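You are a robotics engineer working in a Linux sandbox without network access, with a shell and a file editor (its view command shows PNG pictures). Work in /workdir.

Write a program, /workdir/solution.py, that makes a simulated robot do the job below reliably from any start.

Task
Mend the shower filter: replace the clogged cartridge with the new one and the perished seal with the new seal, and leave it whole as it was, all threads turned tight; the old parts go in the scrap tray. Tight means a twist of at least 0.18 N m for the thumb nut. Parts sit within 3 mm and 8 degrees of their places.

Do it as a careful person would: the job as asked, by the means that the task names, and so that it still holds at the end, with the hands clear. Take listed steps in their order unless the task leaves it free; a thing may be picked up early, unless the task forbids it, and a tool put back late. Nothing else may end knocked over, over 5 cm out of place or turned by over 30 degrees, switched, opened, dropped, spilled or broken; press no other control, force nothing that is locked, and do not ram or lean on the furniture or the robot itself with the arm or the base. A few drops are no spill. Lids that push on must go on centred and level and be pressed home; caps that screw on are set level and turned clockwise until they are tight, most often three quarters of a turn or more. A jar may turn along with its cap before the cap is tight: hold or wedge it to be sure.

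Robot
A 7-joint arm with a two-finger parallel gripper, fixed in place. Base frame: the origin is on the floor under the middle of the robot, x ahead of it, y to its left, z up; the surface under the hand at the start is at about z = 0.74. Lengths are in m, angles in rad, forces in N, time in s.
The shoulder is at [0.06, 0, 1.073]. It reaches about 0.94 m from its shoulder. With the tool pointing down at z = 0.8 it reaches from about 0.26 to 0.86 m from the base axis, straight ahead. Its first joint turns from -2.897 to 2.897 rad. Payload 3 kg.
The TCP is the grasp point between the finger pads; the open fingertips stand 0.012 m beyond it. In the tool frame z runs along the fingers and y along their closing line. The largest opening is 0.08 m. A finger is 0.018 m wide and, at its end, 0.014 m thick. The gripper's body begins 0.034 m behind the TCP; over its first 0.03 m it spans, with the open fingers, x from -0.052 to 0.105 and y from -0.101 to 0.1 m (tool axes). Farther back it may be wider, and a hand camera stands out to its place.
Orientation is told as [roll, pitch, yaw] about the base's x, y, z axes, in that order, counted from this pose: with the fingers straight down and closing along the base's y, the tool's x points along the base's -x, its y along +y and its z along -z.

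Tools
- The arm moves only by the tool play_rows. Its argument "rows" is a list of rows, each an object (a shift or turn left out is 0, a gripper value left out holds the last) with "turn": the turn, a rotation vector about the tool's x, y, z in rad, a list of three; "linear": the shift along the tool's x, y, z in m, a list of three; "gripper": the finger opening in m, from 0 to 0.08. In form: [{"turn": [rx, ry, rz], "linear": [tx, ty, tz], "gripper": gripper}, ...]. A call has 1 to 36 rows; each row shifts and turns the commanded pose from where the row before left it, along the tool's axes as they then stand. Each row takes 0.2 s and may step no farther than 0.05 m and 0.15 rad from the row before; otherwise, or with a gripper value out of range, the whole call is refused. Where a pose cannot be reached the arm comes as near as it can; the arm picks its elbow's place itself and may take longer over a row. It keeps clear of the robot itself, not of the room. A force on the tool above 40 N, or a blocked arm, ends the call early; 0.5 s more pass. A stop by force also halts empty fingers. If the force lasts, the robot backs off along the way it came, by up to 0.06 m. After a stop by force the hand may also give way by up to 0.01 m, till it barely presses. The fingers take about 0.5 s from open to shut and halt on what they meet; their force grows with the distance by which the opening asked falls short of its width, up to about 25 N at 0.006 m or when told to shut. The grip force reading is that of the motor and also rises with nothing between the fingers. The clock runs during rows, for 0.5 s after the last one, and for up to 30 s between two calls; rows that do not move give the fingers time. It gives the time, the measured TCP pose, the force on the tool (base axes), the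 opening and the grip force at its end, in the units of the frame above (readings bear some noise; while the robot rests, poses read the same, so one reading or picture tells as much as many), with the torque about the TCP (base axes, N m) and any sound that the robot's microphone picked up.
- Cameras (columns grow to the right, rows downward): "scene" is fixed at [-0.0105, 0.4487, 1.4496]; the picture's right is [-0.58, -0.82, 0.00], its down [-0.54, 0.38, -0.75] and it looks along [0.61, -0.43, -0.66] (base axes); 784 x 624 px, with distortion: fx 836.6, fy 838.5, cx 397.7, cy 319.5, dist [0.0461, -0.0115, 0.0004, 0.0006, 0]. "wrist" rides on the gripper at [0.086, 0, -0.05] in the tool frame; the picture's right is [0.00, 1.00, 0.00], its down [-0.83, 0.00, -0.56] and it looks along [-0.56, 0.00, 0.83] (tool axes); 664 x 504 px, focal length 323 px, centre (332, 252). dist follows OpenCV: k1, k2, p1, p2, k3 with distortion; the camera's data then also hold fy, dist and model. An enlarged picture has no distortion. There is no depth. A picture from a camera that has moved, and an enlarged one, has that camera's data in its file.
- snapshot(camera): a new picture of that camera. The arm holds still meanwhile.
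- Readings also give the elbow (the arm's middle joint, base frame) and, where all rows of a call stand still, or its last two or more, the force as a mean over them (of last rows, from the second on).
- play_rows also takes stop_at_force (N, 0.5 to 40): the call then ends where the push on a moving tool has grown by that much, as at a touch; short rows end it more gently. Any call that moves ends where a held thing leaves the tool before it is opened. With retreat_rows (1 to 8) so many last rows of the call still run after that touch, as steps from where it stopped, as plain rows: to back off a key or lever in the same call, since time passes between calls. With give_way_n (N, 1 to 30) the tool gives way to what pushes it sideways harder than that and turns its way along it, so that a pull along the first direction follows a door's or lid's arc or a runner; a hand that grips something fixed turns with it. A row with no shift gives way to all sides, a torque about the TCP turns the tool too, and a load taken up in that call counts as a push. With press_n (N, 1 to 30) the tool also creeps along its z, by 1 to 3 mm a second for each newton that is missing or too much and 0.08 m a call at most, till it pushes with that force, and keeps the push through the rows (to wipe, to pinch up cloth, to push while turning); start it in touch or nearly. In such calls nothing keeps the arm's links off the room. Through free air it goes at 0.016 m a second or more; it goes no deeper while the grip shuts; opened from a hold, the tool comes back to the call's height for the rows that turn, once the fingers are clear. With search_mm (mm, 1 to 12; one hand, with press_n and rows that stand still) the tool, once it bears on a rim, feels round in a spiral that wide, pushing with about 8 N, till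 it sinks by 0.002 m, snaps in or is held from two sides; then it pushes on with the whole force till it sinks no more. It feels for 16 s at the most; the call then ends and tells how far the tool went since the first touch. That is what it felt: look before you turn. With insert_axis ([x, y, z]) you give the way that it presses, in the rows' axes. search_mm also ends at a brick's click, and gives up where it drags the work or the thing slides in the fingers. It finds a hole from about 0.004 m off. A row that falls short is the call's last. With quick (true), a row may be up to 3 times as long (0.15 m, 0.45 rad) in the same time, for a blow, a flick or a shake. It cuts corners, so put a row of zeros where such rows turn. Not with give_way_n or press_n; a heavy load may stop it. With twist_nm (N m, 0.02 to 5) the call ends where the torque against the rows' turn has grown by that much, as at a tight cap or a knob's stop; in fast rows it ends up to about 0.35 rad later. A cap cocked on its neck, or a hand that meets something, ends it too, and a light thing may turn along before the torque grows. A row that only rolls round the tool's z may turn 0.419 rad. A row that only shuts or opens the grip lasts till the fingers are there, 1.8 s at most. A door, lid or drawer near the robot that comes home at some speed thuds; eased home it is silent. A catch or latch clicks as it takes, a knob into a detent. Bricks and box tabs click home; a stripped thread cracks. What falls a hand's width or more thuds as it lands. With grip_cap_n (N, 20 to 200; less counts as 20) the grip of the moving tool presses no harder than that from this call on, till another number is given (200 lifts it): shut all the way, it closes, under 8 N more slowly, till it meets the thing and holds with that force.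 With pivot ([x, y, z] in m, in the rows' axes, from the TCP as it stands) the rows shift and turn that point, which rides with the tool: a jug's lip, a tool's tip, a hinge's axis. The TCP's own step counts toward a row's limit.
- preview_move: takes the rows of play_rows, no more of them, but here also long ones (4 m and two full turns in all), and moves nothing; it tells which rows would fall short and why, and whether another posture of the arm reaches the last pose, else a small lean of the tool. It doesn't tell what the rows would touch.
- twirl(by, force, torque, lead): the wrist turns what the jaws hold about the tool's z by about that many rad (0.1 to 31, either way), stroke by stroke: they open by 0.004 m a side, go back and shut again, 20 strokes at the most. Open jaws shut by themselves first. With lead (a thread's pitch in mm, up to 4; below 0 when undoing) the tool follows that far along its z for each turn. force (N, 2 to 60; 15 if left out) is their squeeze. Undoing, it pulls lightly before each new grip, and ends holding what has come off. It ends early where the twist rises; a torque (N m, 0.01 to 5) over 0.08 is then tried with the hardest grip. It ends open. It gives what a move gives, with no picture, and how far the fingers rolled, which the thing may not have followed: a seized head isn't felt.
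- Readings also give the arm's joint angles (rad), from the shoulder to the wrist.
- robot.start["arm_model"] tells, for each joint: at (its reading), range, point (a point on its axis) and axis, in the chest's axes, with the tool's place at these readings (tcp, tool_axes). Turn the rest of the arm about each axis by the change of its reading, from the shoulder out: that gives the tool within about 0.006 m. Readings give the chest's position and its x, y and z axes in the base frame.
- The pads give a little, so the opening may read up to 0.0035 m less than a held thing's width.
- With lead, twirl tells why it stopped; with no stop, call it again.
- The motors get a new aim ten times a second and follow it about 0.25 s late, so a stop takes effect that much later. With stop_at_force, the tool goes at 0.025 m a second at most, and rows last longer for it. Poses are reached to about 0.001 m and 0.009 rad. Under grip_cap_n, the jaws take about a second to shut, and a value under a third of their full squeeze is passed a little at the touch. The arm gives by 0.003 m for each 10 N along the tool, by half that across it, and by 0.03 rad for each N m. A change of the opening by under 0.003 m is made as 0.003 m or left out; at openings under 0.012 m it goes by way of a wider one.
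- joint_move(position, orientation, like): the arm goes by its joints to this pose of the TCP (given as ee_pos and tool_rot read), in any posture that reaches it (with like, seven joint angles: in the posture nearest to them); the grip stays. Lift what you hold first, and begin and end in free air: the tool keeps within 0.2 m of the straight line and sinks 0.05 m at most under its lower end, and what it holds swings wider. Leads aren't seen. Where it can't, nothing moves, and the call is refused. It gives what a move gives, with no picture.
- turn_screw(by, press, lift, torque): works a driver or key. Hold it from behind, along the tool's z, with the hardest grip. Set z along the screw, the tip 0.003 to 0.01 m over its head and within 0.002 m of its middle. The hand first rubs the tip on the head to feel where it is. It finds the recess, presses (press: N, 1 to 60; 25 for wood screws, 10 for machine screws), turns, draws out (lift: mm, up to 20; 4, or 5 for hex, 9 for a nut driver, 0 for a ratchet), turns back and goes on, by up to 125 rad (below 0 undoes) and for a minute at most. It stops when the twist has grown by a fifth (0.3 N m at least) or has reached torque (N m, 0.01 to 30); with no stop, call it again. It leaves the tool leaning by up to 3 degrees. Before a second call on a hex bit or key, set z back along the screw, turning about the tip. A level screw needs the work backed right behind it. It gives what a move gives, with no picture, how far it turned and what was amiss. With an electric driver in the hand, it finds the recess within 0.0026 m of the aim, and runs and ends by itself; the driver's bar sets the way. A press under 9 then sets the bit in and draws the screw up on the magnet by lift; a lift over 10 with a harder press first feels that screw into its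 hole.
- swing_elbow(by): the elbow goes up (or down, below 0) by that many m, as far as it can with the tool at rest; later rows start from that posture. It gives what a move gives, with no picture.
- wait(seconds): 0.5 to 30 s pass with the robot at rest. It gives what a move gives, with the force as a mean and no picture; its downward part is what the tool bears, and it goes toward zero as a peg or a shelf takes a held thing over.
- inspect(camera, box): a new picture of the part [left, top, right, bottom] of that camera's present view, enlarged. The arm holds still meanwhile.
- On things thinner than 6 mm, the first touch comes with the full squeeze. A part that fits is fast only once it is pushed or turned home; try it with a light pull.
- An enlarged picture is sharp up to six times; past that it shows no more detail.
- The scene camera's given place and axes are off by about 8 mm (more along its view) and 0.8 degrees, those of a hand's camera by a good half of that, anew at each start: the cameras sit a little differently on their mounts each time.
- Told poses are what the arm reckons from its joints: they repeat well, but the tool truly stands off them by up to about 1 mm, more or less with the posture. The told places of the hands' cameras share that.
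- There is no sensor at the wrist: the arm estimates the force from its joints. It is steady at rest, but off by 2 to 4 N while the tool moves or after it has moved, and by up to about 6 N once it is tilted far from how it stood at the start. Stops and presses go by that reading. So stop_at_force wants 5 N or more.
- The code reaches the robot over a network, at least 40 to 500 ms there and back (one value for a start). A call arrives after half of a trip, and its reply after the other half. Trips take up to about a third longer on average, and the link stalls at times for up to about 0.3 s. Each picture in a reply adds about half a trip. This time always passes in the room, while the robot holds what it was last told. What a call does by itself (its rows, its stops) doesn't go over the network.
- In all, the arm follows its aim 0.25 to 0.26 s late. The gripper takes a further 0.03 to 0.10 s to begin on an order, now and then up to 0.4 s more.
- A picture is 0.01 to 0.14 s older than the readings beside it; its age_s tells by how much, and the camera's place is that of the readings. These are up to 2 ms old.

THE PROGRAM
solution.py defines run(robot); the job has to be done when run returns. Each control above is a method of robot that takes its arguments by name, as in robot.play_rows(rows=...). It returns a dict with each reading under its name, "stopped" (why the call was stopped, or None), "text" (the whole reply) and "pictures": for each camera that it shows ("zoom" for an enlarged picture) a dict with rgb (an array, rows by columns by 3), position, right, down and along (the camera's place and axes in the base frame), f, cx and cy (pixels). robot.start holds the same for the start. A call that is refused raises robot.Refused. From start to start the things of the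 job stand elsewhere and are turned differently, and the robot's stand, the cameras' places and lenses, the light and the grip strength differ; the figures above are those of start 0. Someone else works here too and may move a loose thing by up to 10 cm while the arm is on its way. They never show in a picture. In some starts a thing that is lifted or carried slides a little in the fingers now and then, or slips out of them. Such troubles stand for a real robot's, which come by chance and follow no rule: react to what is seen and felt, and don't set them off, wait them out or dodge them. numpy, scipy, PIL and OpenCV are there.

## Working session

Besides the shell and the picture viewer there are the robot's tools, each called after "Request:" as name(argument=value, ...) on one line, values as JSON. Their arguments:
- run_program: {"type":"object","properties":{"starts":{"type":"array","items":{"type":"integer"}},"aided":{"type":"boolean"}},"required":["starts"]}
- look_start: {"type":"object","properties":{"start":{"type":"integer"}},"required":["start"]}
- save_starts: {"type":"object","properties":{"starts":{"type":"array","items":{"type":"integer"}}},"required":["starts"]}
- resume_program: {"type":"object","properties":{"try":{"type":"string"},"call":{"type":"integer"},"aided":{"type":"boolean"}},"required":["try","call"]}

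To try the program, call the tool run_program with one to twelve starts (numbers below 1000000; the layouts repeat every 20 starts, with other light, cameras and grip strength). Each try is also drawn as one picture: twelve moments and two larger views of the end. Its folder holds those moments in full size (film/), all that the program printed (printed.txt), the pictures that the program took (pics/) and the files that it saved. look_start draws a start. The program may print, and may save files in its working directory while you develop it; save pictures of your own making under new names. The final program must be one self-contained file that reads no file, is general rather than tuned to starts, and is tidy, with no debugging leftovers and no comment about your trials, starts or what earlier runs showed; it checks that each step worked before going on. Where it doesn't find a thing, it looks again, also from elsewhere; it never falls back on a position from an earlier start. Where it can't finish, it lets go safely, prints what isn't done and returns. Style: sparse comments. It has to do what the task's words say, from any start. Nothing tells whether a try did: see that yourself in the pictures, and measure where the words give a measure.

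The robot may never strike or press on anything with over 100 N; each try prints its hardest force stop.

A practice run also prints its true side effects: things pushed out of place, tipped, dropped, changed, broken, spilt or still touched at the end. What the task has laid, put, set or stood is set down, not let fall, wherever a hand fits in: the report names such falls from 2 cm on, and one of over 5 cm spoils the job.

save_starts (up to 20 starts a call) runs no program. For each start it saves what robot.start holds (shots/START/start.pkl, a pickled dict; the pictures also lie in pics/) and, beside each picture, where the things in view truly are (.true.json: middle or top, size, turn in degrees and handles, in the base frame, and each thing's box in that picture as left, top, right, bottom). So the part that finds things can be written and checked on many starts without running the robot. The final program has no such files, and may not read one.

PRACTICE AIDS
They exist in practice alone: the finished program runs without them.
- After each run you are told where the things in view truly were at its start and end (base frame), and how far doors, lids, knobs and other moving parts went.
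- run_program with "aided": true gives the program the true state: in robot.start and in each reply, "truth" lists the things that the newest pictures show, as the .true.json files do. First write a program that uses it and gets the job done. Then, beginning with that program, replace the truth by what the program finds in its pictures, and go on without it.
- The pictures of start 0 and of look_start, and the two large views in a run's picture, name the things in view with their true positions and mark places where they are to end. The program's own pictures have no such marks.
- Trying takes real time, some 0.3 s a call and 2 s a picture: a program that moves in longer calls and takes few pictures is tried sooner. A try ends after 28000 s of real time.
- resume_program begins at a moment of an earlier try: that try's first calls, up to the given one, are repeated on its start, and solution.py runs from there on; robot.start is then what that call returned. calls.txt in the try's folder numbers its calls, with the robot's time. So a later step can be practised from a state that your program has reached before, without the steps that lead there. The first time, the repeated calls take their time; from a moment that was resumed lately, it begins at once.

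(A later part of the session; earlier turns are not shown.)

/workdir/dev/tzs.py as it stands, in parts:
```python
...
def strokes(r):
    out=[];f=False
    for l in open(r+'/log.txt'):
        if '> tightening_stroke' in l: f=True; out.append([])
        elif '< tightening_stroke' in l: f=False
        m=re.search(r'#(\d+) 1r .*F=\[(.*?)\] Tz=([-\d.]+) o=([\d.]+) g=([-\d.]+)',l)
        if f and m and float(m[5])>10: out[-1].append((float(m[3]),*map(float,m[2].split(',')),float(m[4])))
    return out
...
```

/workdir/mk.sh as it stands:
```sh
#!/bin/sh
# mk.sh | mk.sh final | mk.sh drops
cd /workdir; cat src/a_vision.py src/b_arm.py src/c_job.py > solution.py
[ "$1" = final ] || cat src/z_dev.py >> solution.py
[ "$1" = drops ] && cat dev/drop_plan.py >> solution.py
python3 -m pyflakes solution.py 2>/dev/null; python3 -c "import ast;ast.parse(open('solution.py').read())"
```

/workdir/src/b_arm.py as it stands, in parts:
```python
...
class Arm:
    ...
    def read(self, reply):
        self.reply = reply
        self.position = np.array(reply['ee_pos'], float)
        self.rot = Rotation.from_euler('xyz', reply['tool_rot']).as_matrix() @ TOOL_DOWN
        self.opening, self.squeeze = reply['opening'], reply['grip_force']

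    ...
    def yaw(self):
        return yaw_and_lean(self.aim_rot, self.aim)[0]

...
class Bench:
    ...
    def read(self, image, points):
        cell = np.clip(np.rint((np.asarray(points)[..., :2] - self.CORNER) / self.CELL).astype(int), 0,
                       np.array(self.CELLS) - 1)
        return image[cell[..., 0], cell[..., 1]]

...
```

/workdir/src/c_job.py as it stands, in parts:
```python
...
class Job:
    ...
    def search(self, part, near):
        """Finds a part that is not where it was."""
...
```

Request:
run_program(starts=[39,1,3,7,9,11,12,13,16,18], aided=true)

```text
start 39: the program ran to its end; ended at 930 s after 556 calls; force stops 0; side effects: none; picture: runs/047_start39/film.png
truly, at the start (base frame, m): filter head middle [0.606, 0.024, 0.817], turned -110.0 degrees; carbon block middle [0.606, 0.024, 0.811], turned -110.0 degrees; new cartridge middle [0.688, -0.14, 0.762], turned -95.0 degrees; filter cover middle [0.606, 0.024, 0.828], turned -110.0 degrees; new seal middle [0.682, -0.21, 0.748], turned -95.0 degrees; thumb nut middle [0.606, 0.024, 0.89], turned -110.0 degrees; clogged cartridge middle [0.606, 0.024, 0.847], turned -110.0 degrees; perished seal middle [0.606, 0.024, 0.875], turned -110.0 degrees; scrap top [0.662, 0.292, 0.744], turned -60.0 degrees; filter tray middle [0.686, -0.17, 0.745], turned -95.0 degrees
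truly, at the end (base frame, m): filter head middle [0.611, 0.023, 0.817], turned -108.0 degrees; carbon block middle [0.611, 0.023, 0.811], turned -108.0 degrees; new cartridge middle [0.61, 0.023, 0.847], turned -65.0 degrees; filter cover middle [0.611, 0.023, 0.828], turned -97.0 degrees; new seal middle [0.611, 0.023, 0.876], turned -72.0 degrees; thumb nut middle [0.611, 0.023, 0.891], turned 173.0 degrees; clogged cartridge middle [0.655, 0.304, 0.762], turned -85.0 degrees; perished seal middle [0.682, 0.257, 0.748], turned -158.0 degrees; scrap top [0.662, 0.292, 0.744], turned -60.0 degrees; filter tray middle [0.686, -0.17, 0.745], turned -95.0 degrees; scrap tray middle [0.662, 0.292, 0.754], turned -60.0 degrees; filter leaflet middle [0.952, 0.141, 0.873], turned -91.0 degrees
The thumb nut took a twist of about 0.39 N m.

start 1: the program ran to its end; ended at 709 s after 534 calls; force stops 0; side effects: none; picture: runs/047_start1/film.png
truly, at the start (base frame, m): filter head middle [0.601, 0.217, 0.817], turned -53.0 degrees; carbon block middle [0.601, 0.217, 0.811], turned -53.0 degrees; new cartridge middle [0.662, 0.007, 0.762], turned -82.0 degrees; filter cover middle [0.601, 0.217, 0.828], turned -53.0 degrees; new seal middle [0.672, -0.063, 0.748], turned -82.0 degrees; thumb nut middle [0.601, 0.217, 0.89], turned -53.0 degrees; clogged cartridge middle [0.601, 0.217, 0.847], turned -53.0 degrees; perished seal middle [0.601, 0.217, 0.875], turned -53.0 degrees; scrap top [0.677, 0.471, 0.744], turned -70.0 degrees; filter tray middle [0.666, -0.023, 0.745], turned -82.0 degrees
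truly, at the end (base frame, m): filter head middle [0.593, 0.21, 0.817], turned -59.0 degrees; carbon block middle [0.593, 0.21, 0.811], turned -58.0 degrees; new cartridge middle [0.594, 0.21, 0.847], turned -44.0 degrees; filter cover middle [0.593, 0.21, 0.828], turned -42.0 degrees; new seal middle [0.594, 0.21, 0.876], turned -111.0 degrees; thumb nut middle [0.593, 0.21, 0.891], turned 9.0 degrees; clogged cartridge middle [0.68, 0.463, 0.762], turned -43.0 degrees; perished seal middle [0.663, 0.509, 0.748], turned 40.0 degrees; scrap top [0.677, 0.471, 0.744], turned -70.0 degrees; filter tray middle [0.666, -0.023, 0.745], turned -82.0 degrees; scrap tray middle [0.677, 0.471, 0.754], turned -70.0 degrees; filter leaflet middle [0.967, 0.227, 0.873], turned -110.0 degrees
The thumb nut took a twist of about 0.43 N m.

start 3: the program ran to its end; ended at 641 s after 512 calls; force stops 0; side effects: none; picture: runs/047_start3/film.png
truly, at the start (base frame, m): filter head middle [0.661, 0.08, 0.817], turned -84.0 degrees; carbon block middle [0.661, 0.08, 0.811], turned -84.0 degrees; new cartridge middle [0.731, -0.086, 0.762], turned -91.0 degrees; filter cover middle [0.661, 0.08, 0.828], turned -84.0 degrees; new seal middle [0.73, -0.156, 0.748], turned -91.0 degrees; thumb nut middle [0.661, 0.08, 0.89], turned -84.0 degrees; clogged cartridge middle [0.661, 0.08, 0.847], turned -84.0 degrees; perished seal middle [0.661, 0.08, 0.875], turned -84.0 degrees; scrap top [0.71, 0.322, 0.744], turned -116.0 degrees; scrap tray middle [0.71, 0.322, 0.754], turned -116.0 degrees
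truly, at the end (base frame, m): filter head middle [0.665, 0.081, 0.817], turned -82.0 degrees; carbon block middle [0.665, 0.081, 0.811], turned -82.0 degrees; new cartridge middle [0.665, 0.081, 0.847], turned -56.0 degrees; filter cover middle [0.665, 0.081, 0.828], turned -85.0 degrees; new seal middle [0.666, 0.081, 0.876], turned -95.0 degrees; thumb nut middle [0.665, 0.081, 0.891], turned -153.0 degrees; clogged cartridge middle [0.707, 0.315, 0.762], turned -63.0 degrees; perished seal middle [0.729, 0.359, 0.748], turned -38.0 degrees; scrap top [0.71, 0.322, 0.744], turned -116.0 degrees; filter tray middle [0.731, -0.116, 0.745], turned -91.0 degrees; scrap tray middle [0.71, 0.322, 0.754], turned -116.0 degrees
The thumb nut took a twist of about 0.64 N m.

start 7: the program ran to its end; ended at 635 s after 508 calls; force stops 0; side effects: none; picture: runs/047_start7/film.png
truly, at the start (base frame, m): filter head middle [0.555, 0.163, 0.817], turned -140.0 degrees; carbon block middle [0.555, 0.163, 0.811], turned -140.0 degrees; new cartridge middle [0.699, -0.039, 0.762], turned -96.0 degrees; filter cover middle [0.555, 0.163, 0.828], turned -140.0 degrees; new seal middle [0.691, -0.108, 0.748], turned -96.0 degrees; thumb nut middle [0.555, 0.163, 0.89], turned -140.0 degrees; clogged cartridge middle [0.555, 0.163, 0.847], turned -140.0 degrees; perished seal middle [0.555, 0.163, 0.875], turned -140.0 degrees; scrap top [0.662, 0.361, 0.744], turned -81.0 degrees; filter tray middle [0.696, -0.069, 0.745], turned -96.0 degrees
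truly, at the end (base frame, m): filter head middle [0.548, 0.157, 0.817], turned -140.0 degrees; carbon block middle [0.548, 0.156, 0.811], turned -139.0 degrees; new cartridge middle [0.548, 0.156, 0.847], turned -62.0 degrees; filter cover middle [0.548, 0.157, 0.828], turned -140.0 degrees; new seal middle [0.548, 0.157, 0.876], turned -36.0 degrees; thumb nut middle [0.548, 0.157, 0.891], turned -85.0 degrees; clogged cartridge middle [0.653, 0.349, 0.762], turned -122.0 degrees; perished seal middle [0.656, 0.4, 0.748], turned -56.0 degrees; scrap top [0.662, 0.361, 0.744], turned -81.0 degrees; scrap tray middle [0.662, 0.361, 0.754], turned -81.0 degrees; filter tray middle [0.696, -0.069, 0.745], turned -96.0 degrees
The thumb nut took a twist of about 0.47 N m.

start 9: the program ran to its end; ended at 653 s after 518 calls; force stops 0; side effects: none; picture: runs/047_start9/film.png
truly, at the start (base frame, m): filter head middle [0.61, 0.034, 0.817], turned -75.0 degrees; carbon block middle [0.61, 0.034, 0.811], turned -75.0 degrees; new cartridge middle [0.544, -0.203, 0.762], turned -87.0 degrees; filter cover middle [0.61, 0.034, 0.828], turned -75.0 degrees; new seal middle [0.547, -0.272, 0.748], turned -87.0 degrees; thumb nut middle [0.61, 0.034, 0.89], turned -75.0 degrees; clogged cartridge middle [0.61, 0.034, 0.847], turned -75.0 degrees; perished seal middle [0.61, 0.034, 0.875], turned -75.0 degrees; scrap top [0.508, 0.252, 0.744], turned -110.0 degrees; scrap tray middle [0.508, 0.252, 0.754], turned -110.0 degrees
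truly, at the end (base frame, m): filter head middle [0.622, 0.041, 0.817], turned -74.0 degrees; carbon block middle [0.622, 0.041, 0.811], turned -74.0 degrees; new cartridge middle [0.622, 0.04, 0.847], turned -51.0 degrees; filter cover middle [0.622, 0.041, 0.828], turned -67.0 degrees; new seal middle [0.622, 0.041, 0.876], turned -91.0 degrees; thumb nut middle [0.622, 0.041, 0.891], turned -6.0 degrees; clogged cartridge middle [0.507, 0.246, 0.762], turned -48.0 degrees; perished seal middle [0.52, 0.291, 0.748], turned 2.0 degrees; scrap top [0.508, 0.252, 0.744], turned -110.0 degrees; filter leaflet middle [0.844, 0.01, 0.873], turned -84.0 degrees; scrap tray middle [0.508, 0.252, 0.754], turned -110.0 degrees; filter tray middle [0.546, -0.232, 0.745], turned -87.0 degrees
The thumb nut took a twist of about 0.45 N m.

start 11: the program ran to its end; ended at 686 s after 517 calls; force stops 0; side effects: none; picture: runs/047_start11/film.png
truly, at the start (base frame, m): filter head middle [0.667, 0.019, 0.817], turned -116.0 degrees; carbon block middle [0.667, 0.019, 0.811], turned -116.0 degrees; new cartridge middle [0.595, -0.189, 0.762], turned -86.0 degrees; filter cover middle [0.667, 0.019, 0.828], turned -116.0 degrees; new seal middle [0.6, -0.259, 0.748], turned -86.0 degrees; thumb nut middle [0.667, 0.019, 0.89], turned -116.0 degrees; clogged cartridge middle [0.667, 0.019, 0.847], turned -116.0 degrees; perished seal middle [0.667, 0.019, 0.875], turned -116.0 degrees; scrap top [0.594, 0.23, 0.744], turned -81.0 degrees; scrap tray middle [0.594, 0.23, 0.754], turned -81.0 degrees
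truly, at the end (base frame, m): filter head middle [0.661, 0.022, 0.817], turned -111.0 degrees; carbon block middle [0.66, 0.021, 0.811], turned -112.0 degrees; new cartridge middle [0.66, 0.021, 0.847], turned -55.0 degrees; filter cover middle [0.66, 0.022, 0.828], turned -106.0 degrees; new seal middle [0.661, 0.021, 0.876], turned -98.0 degrees; thumb nut middle [0.661, 0.022, 0.891], turned 172.0 degrees; clogged cartridge middle [0.601, 0.247, 0.762], turned -93.0 degrees; perished seal middle [0.6, 0.195, 0.748], turned -26.0 degrees; scrap top [0.594, 0.231, 0.744], turned -81.0 degrees; filter leaflet middle [0.905, -0.035, 0.873], turned -84.0 degrees; scrap tray middle [0.594, 0.231, 0.754], turned -81.0 degrees; filter tray middle [0.597, -0.219, 0.745], turned -86.0 degrees
The thumb nut took a twist of about 0.38 N m.

start 12: the program ran to its end; ended at 680 s after 520 calls; force stops 0; side effects: none; picture: runs/047_start12/film.png
truly, at the start (base frame, m): filter head middle [0.577, 0.176, 0.817], turned -91.0 degrees; carbon block middle [0.577, 0.176, 0.811], turned -91.0 degrees; new cartridge middle [0.607, -0.045, 0.762], turned -83.0 degrees; filter cover middle [0.577, 0.176, 0.828], turned -91.0 degrees; new seal middle [0.615, -0.114, 0.748], turned -83.0 degrees; thumb nut middle [0.577, 0.176, 0.89], turned -91.0 degrees; clogged cartridge middle [0.577, 0.176, 0.847], turned -91.0 degrees; scrap top [0.635, 0.421, 0.744], turned -112.0 degrees; filter tray middle [0.61, -0.075, 0.745], turned -83.0 degrees
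truly, at the end (base frame, m): filter head middle [0.57, 0.178, 0.817], turned -80.0 degrees; carbon block middle [0.57, 0.178, 0.811], turned -79.0 degrees; new cartridge middle [0.57, 0.178, 0.847], turned -45.0 degrees; filter cover middle [0.57, 0.177, 0.828], turned -63.0 degrees; new seal middle [0.571, 0.177, 0.876], turned -98.0 degrees; thumb nut middle [0.57, 0.178, 0.891], turned -158.0 degrees; clogged cartridge middle [0.631, 0.412, 0.762], turned -85.0 degrees; perished seal middle [0.656, 0.468, 0.748], turned -38.0 degrees; scrap top [0.635, 0.421, 0.744], turned -112.0 degrees; scrap tray middle [0.635, 0.421, 0.754], turned -112.0 degrees; filter tray middle [0.61, -0.075, 0.745], turned -83.0 degrees; filter leaflet middle [0.913, 0.088, 0.873], turned -101.0 degrees
The thumb nut took a twist of about 0.54 N m.

start 13: the program ran to its end; ended at 850 s after 509 calls; force stops 0; side effects: none; picture: runs/047_start13/film.png
truly, at the start (base frame, m): filter head middle [0.676, 0.124, 0.817], turned -72.0 degrees; carbon block middle [0.676, 0.124, 0.811], turned -72.0 degrees; new cartridge middle [0.634, -0.106, 0.762], turned -78.0 degrees; filter cover middle [0.676, 0.124, 0.828], turned -72.0 degrees; new seal middle [0.648, -0.174, 0.748], turned -78.0 degrees; thumb nut middle [0.676, 0.124, 0.89], turned -72.0 degrees; clogged cartridge middle [0.676, 0.124, 0.847], turned -72.0 degrees; perished seal middle [0.676, 0.124, 0.875], turned -72.0 degrees; scrap top [0.61, 0.32, 0.744], turned -94.0 degrees; filter tray middle [0.64, -0.135, 0.745], turned -78.0 degrees
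truly, at the end (base frame, m): filter head middle [0.679, 0.126, 0.817], turned -74.0 degrees; carbon block middle [0.68, 0.126, 0.811], turned -74.0 degrees; new cartridge middle [0.679, 0.127, 0.847], turned -45.0 degrees; filter cover middle [0.679, 0.127, 0.828], turned -56.0 degrees; new seal middle [0.68, 0.126, 0.876], turned -117.0 degrees; thumb nut middle [0.679, 0.126, 0.891], turned 0.0 degrees; clogged cartridge middle [0.613, 0.332, 0.762], turned -48.0 degrees; perished seal middle [0.607, 0.281, 0.748], turned -10.0 degrees; scrap top [0.611, 0.32, 0.744], turned -94.0 degrees; filter leaflet middle [0.942, 0.135, 0.873], turned -71.0 degrees; scrap tray middle [0.611, 0.32, 0.754], turned -94.0 degrees; filter tray middle [0.64, -0.135, 0.745], turned -78.0 degrees
The thumb nut took a twist of about 0.48 N m.

start 16: the program ran to its end; ended at 801 s after 509 calls; force stops 0; side effects: none; picture: runs/047_start16/film.png
truly, at the start (base frame, m): filter head middle [0.741, 0.023, 0.817], turned -100.0 degrees; carbon block middle [0.741, 0.023, 0.811], turned -100.0 degrees; new cartridge middle [0.66, -0.15, 0.762], turned -78.0 degrees; filter cover middle [0.741, 0.023, 0.828], turned -100.0 degrees; new seal middle [0.674, -0.219, 0.748], turned -78.0 degrees; thumb nut middle [0.741, 0.023, 0.89], turned -100.0 degrees; clogged cartridge middle [0.741, 0.023, 0.847], turned -100.0 degrees; perished seal middle [0.741, 0.023, 0.875], turned -100.0 degrees; scrap top [0.696, 0.243, 0.744], turned -105.0 degrees; filter tray middle [0.666, -0.18, 0.745], turned -78.0 degrees
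truly, at the end (base frame, m): filter head middle [0.731, 0.026, 0.817], turned -103.0 degrees; carbon block middle [0.731, 0.027, 0.811], turned -106.0 degrees; new cartridge middle [0.731, 0.027, 0.847], turned -49.0 degrees; filter cover middle [0.731, 0.026, 0.828], turned -86.0 degrees; new seal middle [0.732, 0.026, 0.876], turned -85.0 degrees; thumb nut middle [0.731, 0.026, 0.891], turned -39.0 degrees; clogged cartridge middle [0.693, 0.238, 0.762], turned -87.0 degrees; perished seal middle [0.707, 0.284, 0.748], turned -35.0 degrees; scrap top [0.696, 0.243, 0.744], turned -105.0 degrees; scrap tray middle [0.696, 0.243, 0.754], turned -105.0 degrees; filter tray middle [0.666, -0.18, 0.745], turned -78.0 degrees; filter leaflet middle [1.03, 0.073, 0.873], turned -87.0 degrees
The thumb nut took a twist of about 0.49 N m.

start 18: the program ran to its end; ended at 700 s after 509 calls; force stops 0; side effects: none; picture: runs/047_start18/film.png
truly, at the start (base frame, m): filter head middle [0.436, 0.081, 0.817], turned -156.0 degrees; carbon block middle [0.436, 0.081, 0.811], turned -156.0 degrees; new cartridge middle [0.518, -0.085, 0.762], turned -79.0 degrees; filter cover middle [0.436, 0.081, 0.828], turned -156.0 degrees; new seal middle [0.532, -0.153, 0.748], turned -79.0 degrees; thumb nut middle [0.436, 0.081, 0.89], turned -156.0 degrees; clogged cartridge middle [0.436, 0.081, 0.847], turned -156.0 degrees; perished seal middle [0.436, 0.081, 0.875], turned -156.0 degrees; scrap top [0.527, 0.313, 0.744], turned -94.0 degrees; scrap tray middle [0.527, 0.313, 0.754], turned -94.0 degrees
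truly, at the end (base frame, m): filter head middle [0.432, 0.079, 0.817], turned -156.0 degrees; carbon block middle [0.432, 0.078, 0.811], turned -155.0 degrees; new cartridge middle [0.432, 0.078, 0.847], turned -38.0 degrees; filter cover middle [0.432, 0.078, 0.828], turned -151.0 degrees; new seal middle [0.432, 0.079, 0.876], turned 136.0 degrees; thumb nut middle [0.432, 0.079, 0.891], turned -90.0 degrees; clogged cartridge middle [0.528, 0.304, 0.762], turned -134.0 degrees; perished seal middle [0.53, 0.353, 0.748], turned -84.0 degrees; scrap top [0.527, 0.313, 0.744], turned -94.0 degrees; filter tray middle [0.524, -0.114, 0.745], turned -79.0 degrees; scrap tray middle [0.527, 0.313, 0.754], turned -94.0 degrees; filter leaflet middle [0.802, 0.077, 0.873], turned -101.0 degrees
The thumb nut took a twist of about 0.43 N m.
```

```bash
cd /workdir; ./mk.sh final; cat > dev/undo.py <<'E'
import sys,re,numpy as np
for r in sys.argv[1:]:
    L=open(r+'/log.txt').read().split('\n')
    E=[l.split()[1:] for l in L if l.strip().startswith('EXP ')]
    if not E: print(r,'none'); continue
    a=np.array([[float(x) if x!='None' else np.nan for x in e] for e in E])
    free=np.median(a[-14:,1]); tw=free-a[1:21,1]; rel=((a[:,2]-a[:,3])-(a[0,2]-a[0,3])+180)%360-180
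    f=False; fu=[]; heads=[]
    for l in L:
        if '> firm_up' in l: f=True; fu.append([])
        if '< firm_up' in l: f=False
        m=re.search(r' 1r .*F=\[.*, ([-\d.]+)\] Tz=([-\d.]+) o=[\d.]+ g=([-\d.]+)',l)
        if f and m and float(m[3])>10: fu[-1].append(m[2]); fz=m[1]
        m=re.search(r'check_plate\(\).*yaw(-?\d+)',l)
        if m: heads.append(int(m[1]))
    print(r[9:],open(r+'/printed.txt').read().strip()[-10:],'firm',' | '.join(' '.join(x) for x in fu),'Fz',fz,'head',heads[0],heads[-4:])
    print('    undo',' '.join('%.2f(%d)'%(tw[i:i+4].mean(),np.nan_to_num(rel[i+4])) for i in range(0,20,4)))
E
python3 dev/undo.py runs/047_start*
```

```text
start1  0.43 N m. firm 0.33 0.22 0.08 0.03 -0.08 0.06 0.17 0.52 Fz 10.3 head -53 [-58, -58, -59, -59]
    undo 0.19(0) 0.44(4) 0.26(11) 0.13(18) 0.12(25)
start11  0.38 N m. firm 0.23 0.26 0.09 0.57 0.73 Fz 10.5 head -116 [-110, -111, -111, -111]
    undo 0.25(0) 0.23(1) 0.07(1) 0.38(4) 0.28(10)
start12  0.54 N m. firm 0.5 0.52 Fz 14.2 head -91 [-79, -79, -80, -80]
    undo 0.27(3) 0.21(10) 0.12(17) 0.07(39) -0.03(45)
start13  0.48 N m. firm 0.13 0.59 0.46 0.5 Fz 10.4 head -72 [-71, -74, -74, -74]
    undo 0.12(0) 0.52(5) 0.36(11) 0.15(18) 0.09(25)
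start16  0.49 N m. firm 0.13 0.39 0.65 0.65 Fz 11.8 head -100 [-102, -102, -103, -103]
    undo 0.47(4) 0.30(11) 0.17(17) 0.08(24) -0.02(32)
start18  0.43 N m. firm 0.34 0.45 0.46 Fz 18.3 head -156 [-154, -154, -155, -155]
    undo 0.27(0) 0.32(7) 0.30(13) 0.21(20) 0.13(27)
start3  0.64 N m. firm 0.55 0.59 Fz 13.3 head -84 [-82, -82, -82, -82]
    undo 0.25(0) 0.32(6) 0.34(13) 0.20(20) 0.05(27)
start39  0.39 N m. firm 0.3 0.05 0.24 0.53 0.66 Fz 11.5 head -110 [-107, -108, -108, -108]
    undo 0.06(0) 0.01(0) 0.03(1) 0.17(7) -0.01(14)
start7  0.47 N m. firm 0.2 0.5 0.83 Fz 12.0 head -140 [-138, -139, -140, -140]
    undo 0.57(3) 0.59(9) 0.31(16) 0.30(23) 0.10(30)
start9  0.45 N m. firm 0.37 0.59 0.59 Fz 14.3 head -75 [-71, -74, -75, -75]
    undo 0.46(4) 0.36(11) 0.26(18) 0.21(25) 0.20(32)
```

```bash
cd /workdir; cmp solution.py <(cat src/a_vision.py src/b_arm.py src/c_job.py) && echo final_build; grep "EXP " runs/047_start39/log.txt | awk '{printf "%s:%s(%s) ", $6,$3,$4-$5}'; echo; awk '/> firm_up/{f=1} f' runs/047_start39/log.txt | grep -v "EXP \|snapshot" | head -24 | cut -c1-175; python3 - <<'E'
import sys; sys.path.insert(0,'dev')
from tzs import strokes
import numpy as np
s=strokes('runs/047_start39')
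print('median',np.median([x[0] for k in s for x in k]))
for k in s[-4:]: print(' '.join('%.2f'%x[0] for x in k))
E
grep "TRUE" runs/047_start39/log.txt | grep "thumb nut\|look_on_rod" | tail -3 | cut -c1-220
```

```text
final_build
59.2:-0.03(203) 60.7:-0.13(203) 62.3:-0.03(203) 64.0:0.04(203) 65.7:0.01(203) 67.4:-0.05(203) 69.5:0.02(203) 71.3:0.09(203) 73.2:0.03(203) 74.5:0.09(203) 76.6:0.09(203) 78.2:0.07(203) 79.6:-0.26(204) 81.2:-0.26(205) 83.0:-0.13(207) 84.8:-0.09(208) 86.6:-0.07(210) 88.3:-0.08(212) 90.2:0.06(213) 91.8:0.1(215) 93.8:0.06(217) 98.5:0.03(222) 103.2:0.26(226) 107.6:0.12(231) 112.4:0.03(236) 116.9:0.08(240) 121.2:0.02(244) 126.1:-0.14(249) 130.5:0.08(254) 134.9:0.03(258) 139.3:0.11(263) 144.2:-0.05(267) 148.5:-0.1(272) 153.6:-0.02(277) 158.1:-0.11(281) 
  > firm_up([0.0400,0.0100,-0.1500,-0.0600,0.2500,0.2500])
    > grip_on_rod(thumb nut, 2.8000, 0.0000)
      #461 9r  t=820.6 p=[0.6119, 0.0239, 0.8929] r=[0.002, 0.003, 2.847] F=[-1.2, -0.1, -2.9] Tz=0.13 o=0.0452 g=0.0
      < fit_plate(R([0.6115 0.024 ] 72.8), 0.7400, v462) = [R([0.6115 0.0241] 72.6),1.0000] 
      < check_plate() = 0.0001 R([0.6115 0.0241] 72.6) TRUE [0.611, 0.023, 0.817] yaw-108.0 tilt0 [0.74, 0.894] @462
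      #463 1r {'stop_at_force': 8} t=822.5 p=[0.6108, 0.0246, 0.8942] r=[0.0, -0.009, 2.829] F=[-1.6, -0.5, -3.5] Tz=0.12 o=0.0452 g=0.1
      #464 2r  t=824.1 p=[0.6105, 0.0239, 0.8938] r=[0.0, -0.007, 2.829] F=[-4.2, -0.3, -1.7] Tz=0.23 o=0.0312 g=35.3
    #465 2r  t=825.5 p=[0.6105, 0.0239, 0.8938] r=[0.0, -0.005, 2.831] F=[-9.4, -1.1, 11.0] Tz=0.17 o=0.0312 g=35.2
    #466 1r  t=826.7 p=[0.6115, 0.0237, 0.8935] r=[0.004, -0.002, 2.76] F=[-5.0, -3.3, 9.8] Tz=0.3 o=0.0312 g=35.5
    #467 1r  t=827.9 p=[0.6121, 0.0232, 0.8929] r=[0.0, 0.003, 2.679] F=[-3.3, -3.6, 10.3] Tz=0.05 o=0.031 g=34.7
    #468 1r  t=829.1 p=[0.6124, 0.0229, 0.8921] r=[0.0, 0.003, 2.592] F=[-0.3, -4.0, 9.3] Tz=0.24 o=0.0307 g=33.5
    #469 1r  t=830.3 p=[0.6123, 0.0228, 0.8917] r=[-0.002, 0.002, 2.524] F=[-0.8, -4.3, 10.0] Tz=0.53 o=0.0305 g=32.3
    #470 1r  t=831.5 p=[0.6124, 0.0224, 0.8917] r=[0.002, -0.001, 2.445] F=[-4.1, -3.4, 11.5] Tz=0.66 o=0.0305 g=32.7
    #471 2r  t=832.9 p=[0.612, 0.0225, 0.8917] r=[0.002, 0.0, 2.437] F=[0.2, -2.8, -0.5] Tz=0.44 o=0.0305 g=32.3
    #472 2r  t=834.7 p=[0.6119, 0.0225, 0.8917] r=[0.002, -0.002, 2.435] F=[-1.2, 1.4, -0.8] Tz=0.3 o=0.0455 g=0.0
  < firm_up = True 
  > look_on_rod(thumb nut)
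    > travel([0.6115 0.0241 0.939 ], rot[0.04 0.   0.  ], 0.0800)
      #473 2r  t=836.2 p=[0.6111, 0.0239, 0.9032] r=[0.002, -0.002, 2.435] F=[-1.6, 0.7, -2.9] Tz=0.03 o=0.0455 g=0.0
      #474 21r  t=841.4 p=[0.6111, 0.0246, 0.9385] r=[0.0, 0.003, 0.039] F=[-1.4, -0.3, -1.6] Tz=0.04 o=0.0795 g=0.0
    < fit_plate(R([0.6115 0.0241] 72.6), 0.7400, v475) = [R([0.611  0.0242] 72.1),1.0000] 
    < check_plate() = 0.0004 R([0.611  0.0242] 72.1) TRUE [0.61, 0.023, 0.817] yaw-108.0 tilt0 [0.74, 0.894] @475
    #476 inspect {'camera': 'wrist', 'box': [204, 193, 458, 386]}
  < look_on_rod = None P([0.611  0.0242 0.8905] ax[0. 0. 1.] s0.00) TRUE [0.61, 0.023, 0.89] yaw95.0 tilt0 [0.88, 0.901] @476
median 0.08
0.14 0.08 0.20 0.25 0.19 0.02 0.19 0.18 0.02 0.02 0.12 0.22
0.02 0.04 -0.02 0.08 0.04 0.21 -0.05 0.09 0.10 0.03 0.02 0.00
0.11 0.01 0.12 0.15 0.17 0.00 0.03 0.09 0.10 0.08 0.20 -0.03
-0.06 -0.05 0.40 0.20 0.02 0.06 -0.02 -0.02 0.16 0.06 0.37 0.55 0.32 0.35
    < refine(thumb nut, P([0.5006 0.165  0.7506] ax[0. 0. 1.] s0.95), [v266]) = P([0.5008 0.165  0.7508] ax[0. 0. 1.] s0.91)  TRUE [0.5, 0.164, 0.75] yaw-27.0 tilt0 [0.74, 0.761] @266
    < refine(thumb nut, P([0.5008 0.165  0.7508] ax[0. 0. 1.] s0.91), [v269]) = P([0.5003 0.1651 0.7511] ax[0. 0. 1.] s0.88)  TRUE [0.5, 0.164, 0.75] yaw-27.0 tilt0 [0.74, 0.761] @269
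  < look_on_rod = None P([0.611  0.0242 0.8905] ax[0. 0. 1.] s0.00) TRUE [0.61, 0.023, 0.89] yaw95.0 tilt0 [0.88, 0.901] @476
```

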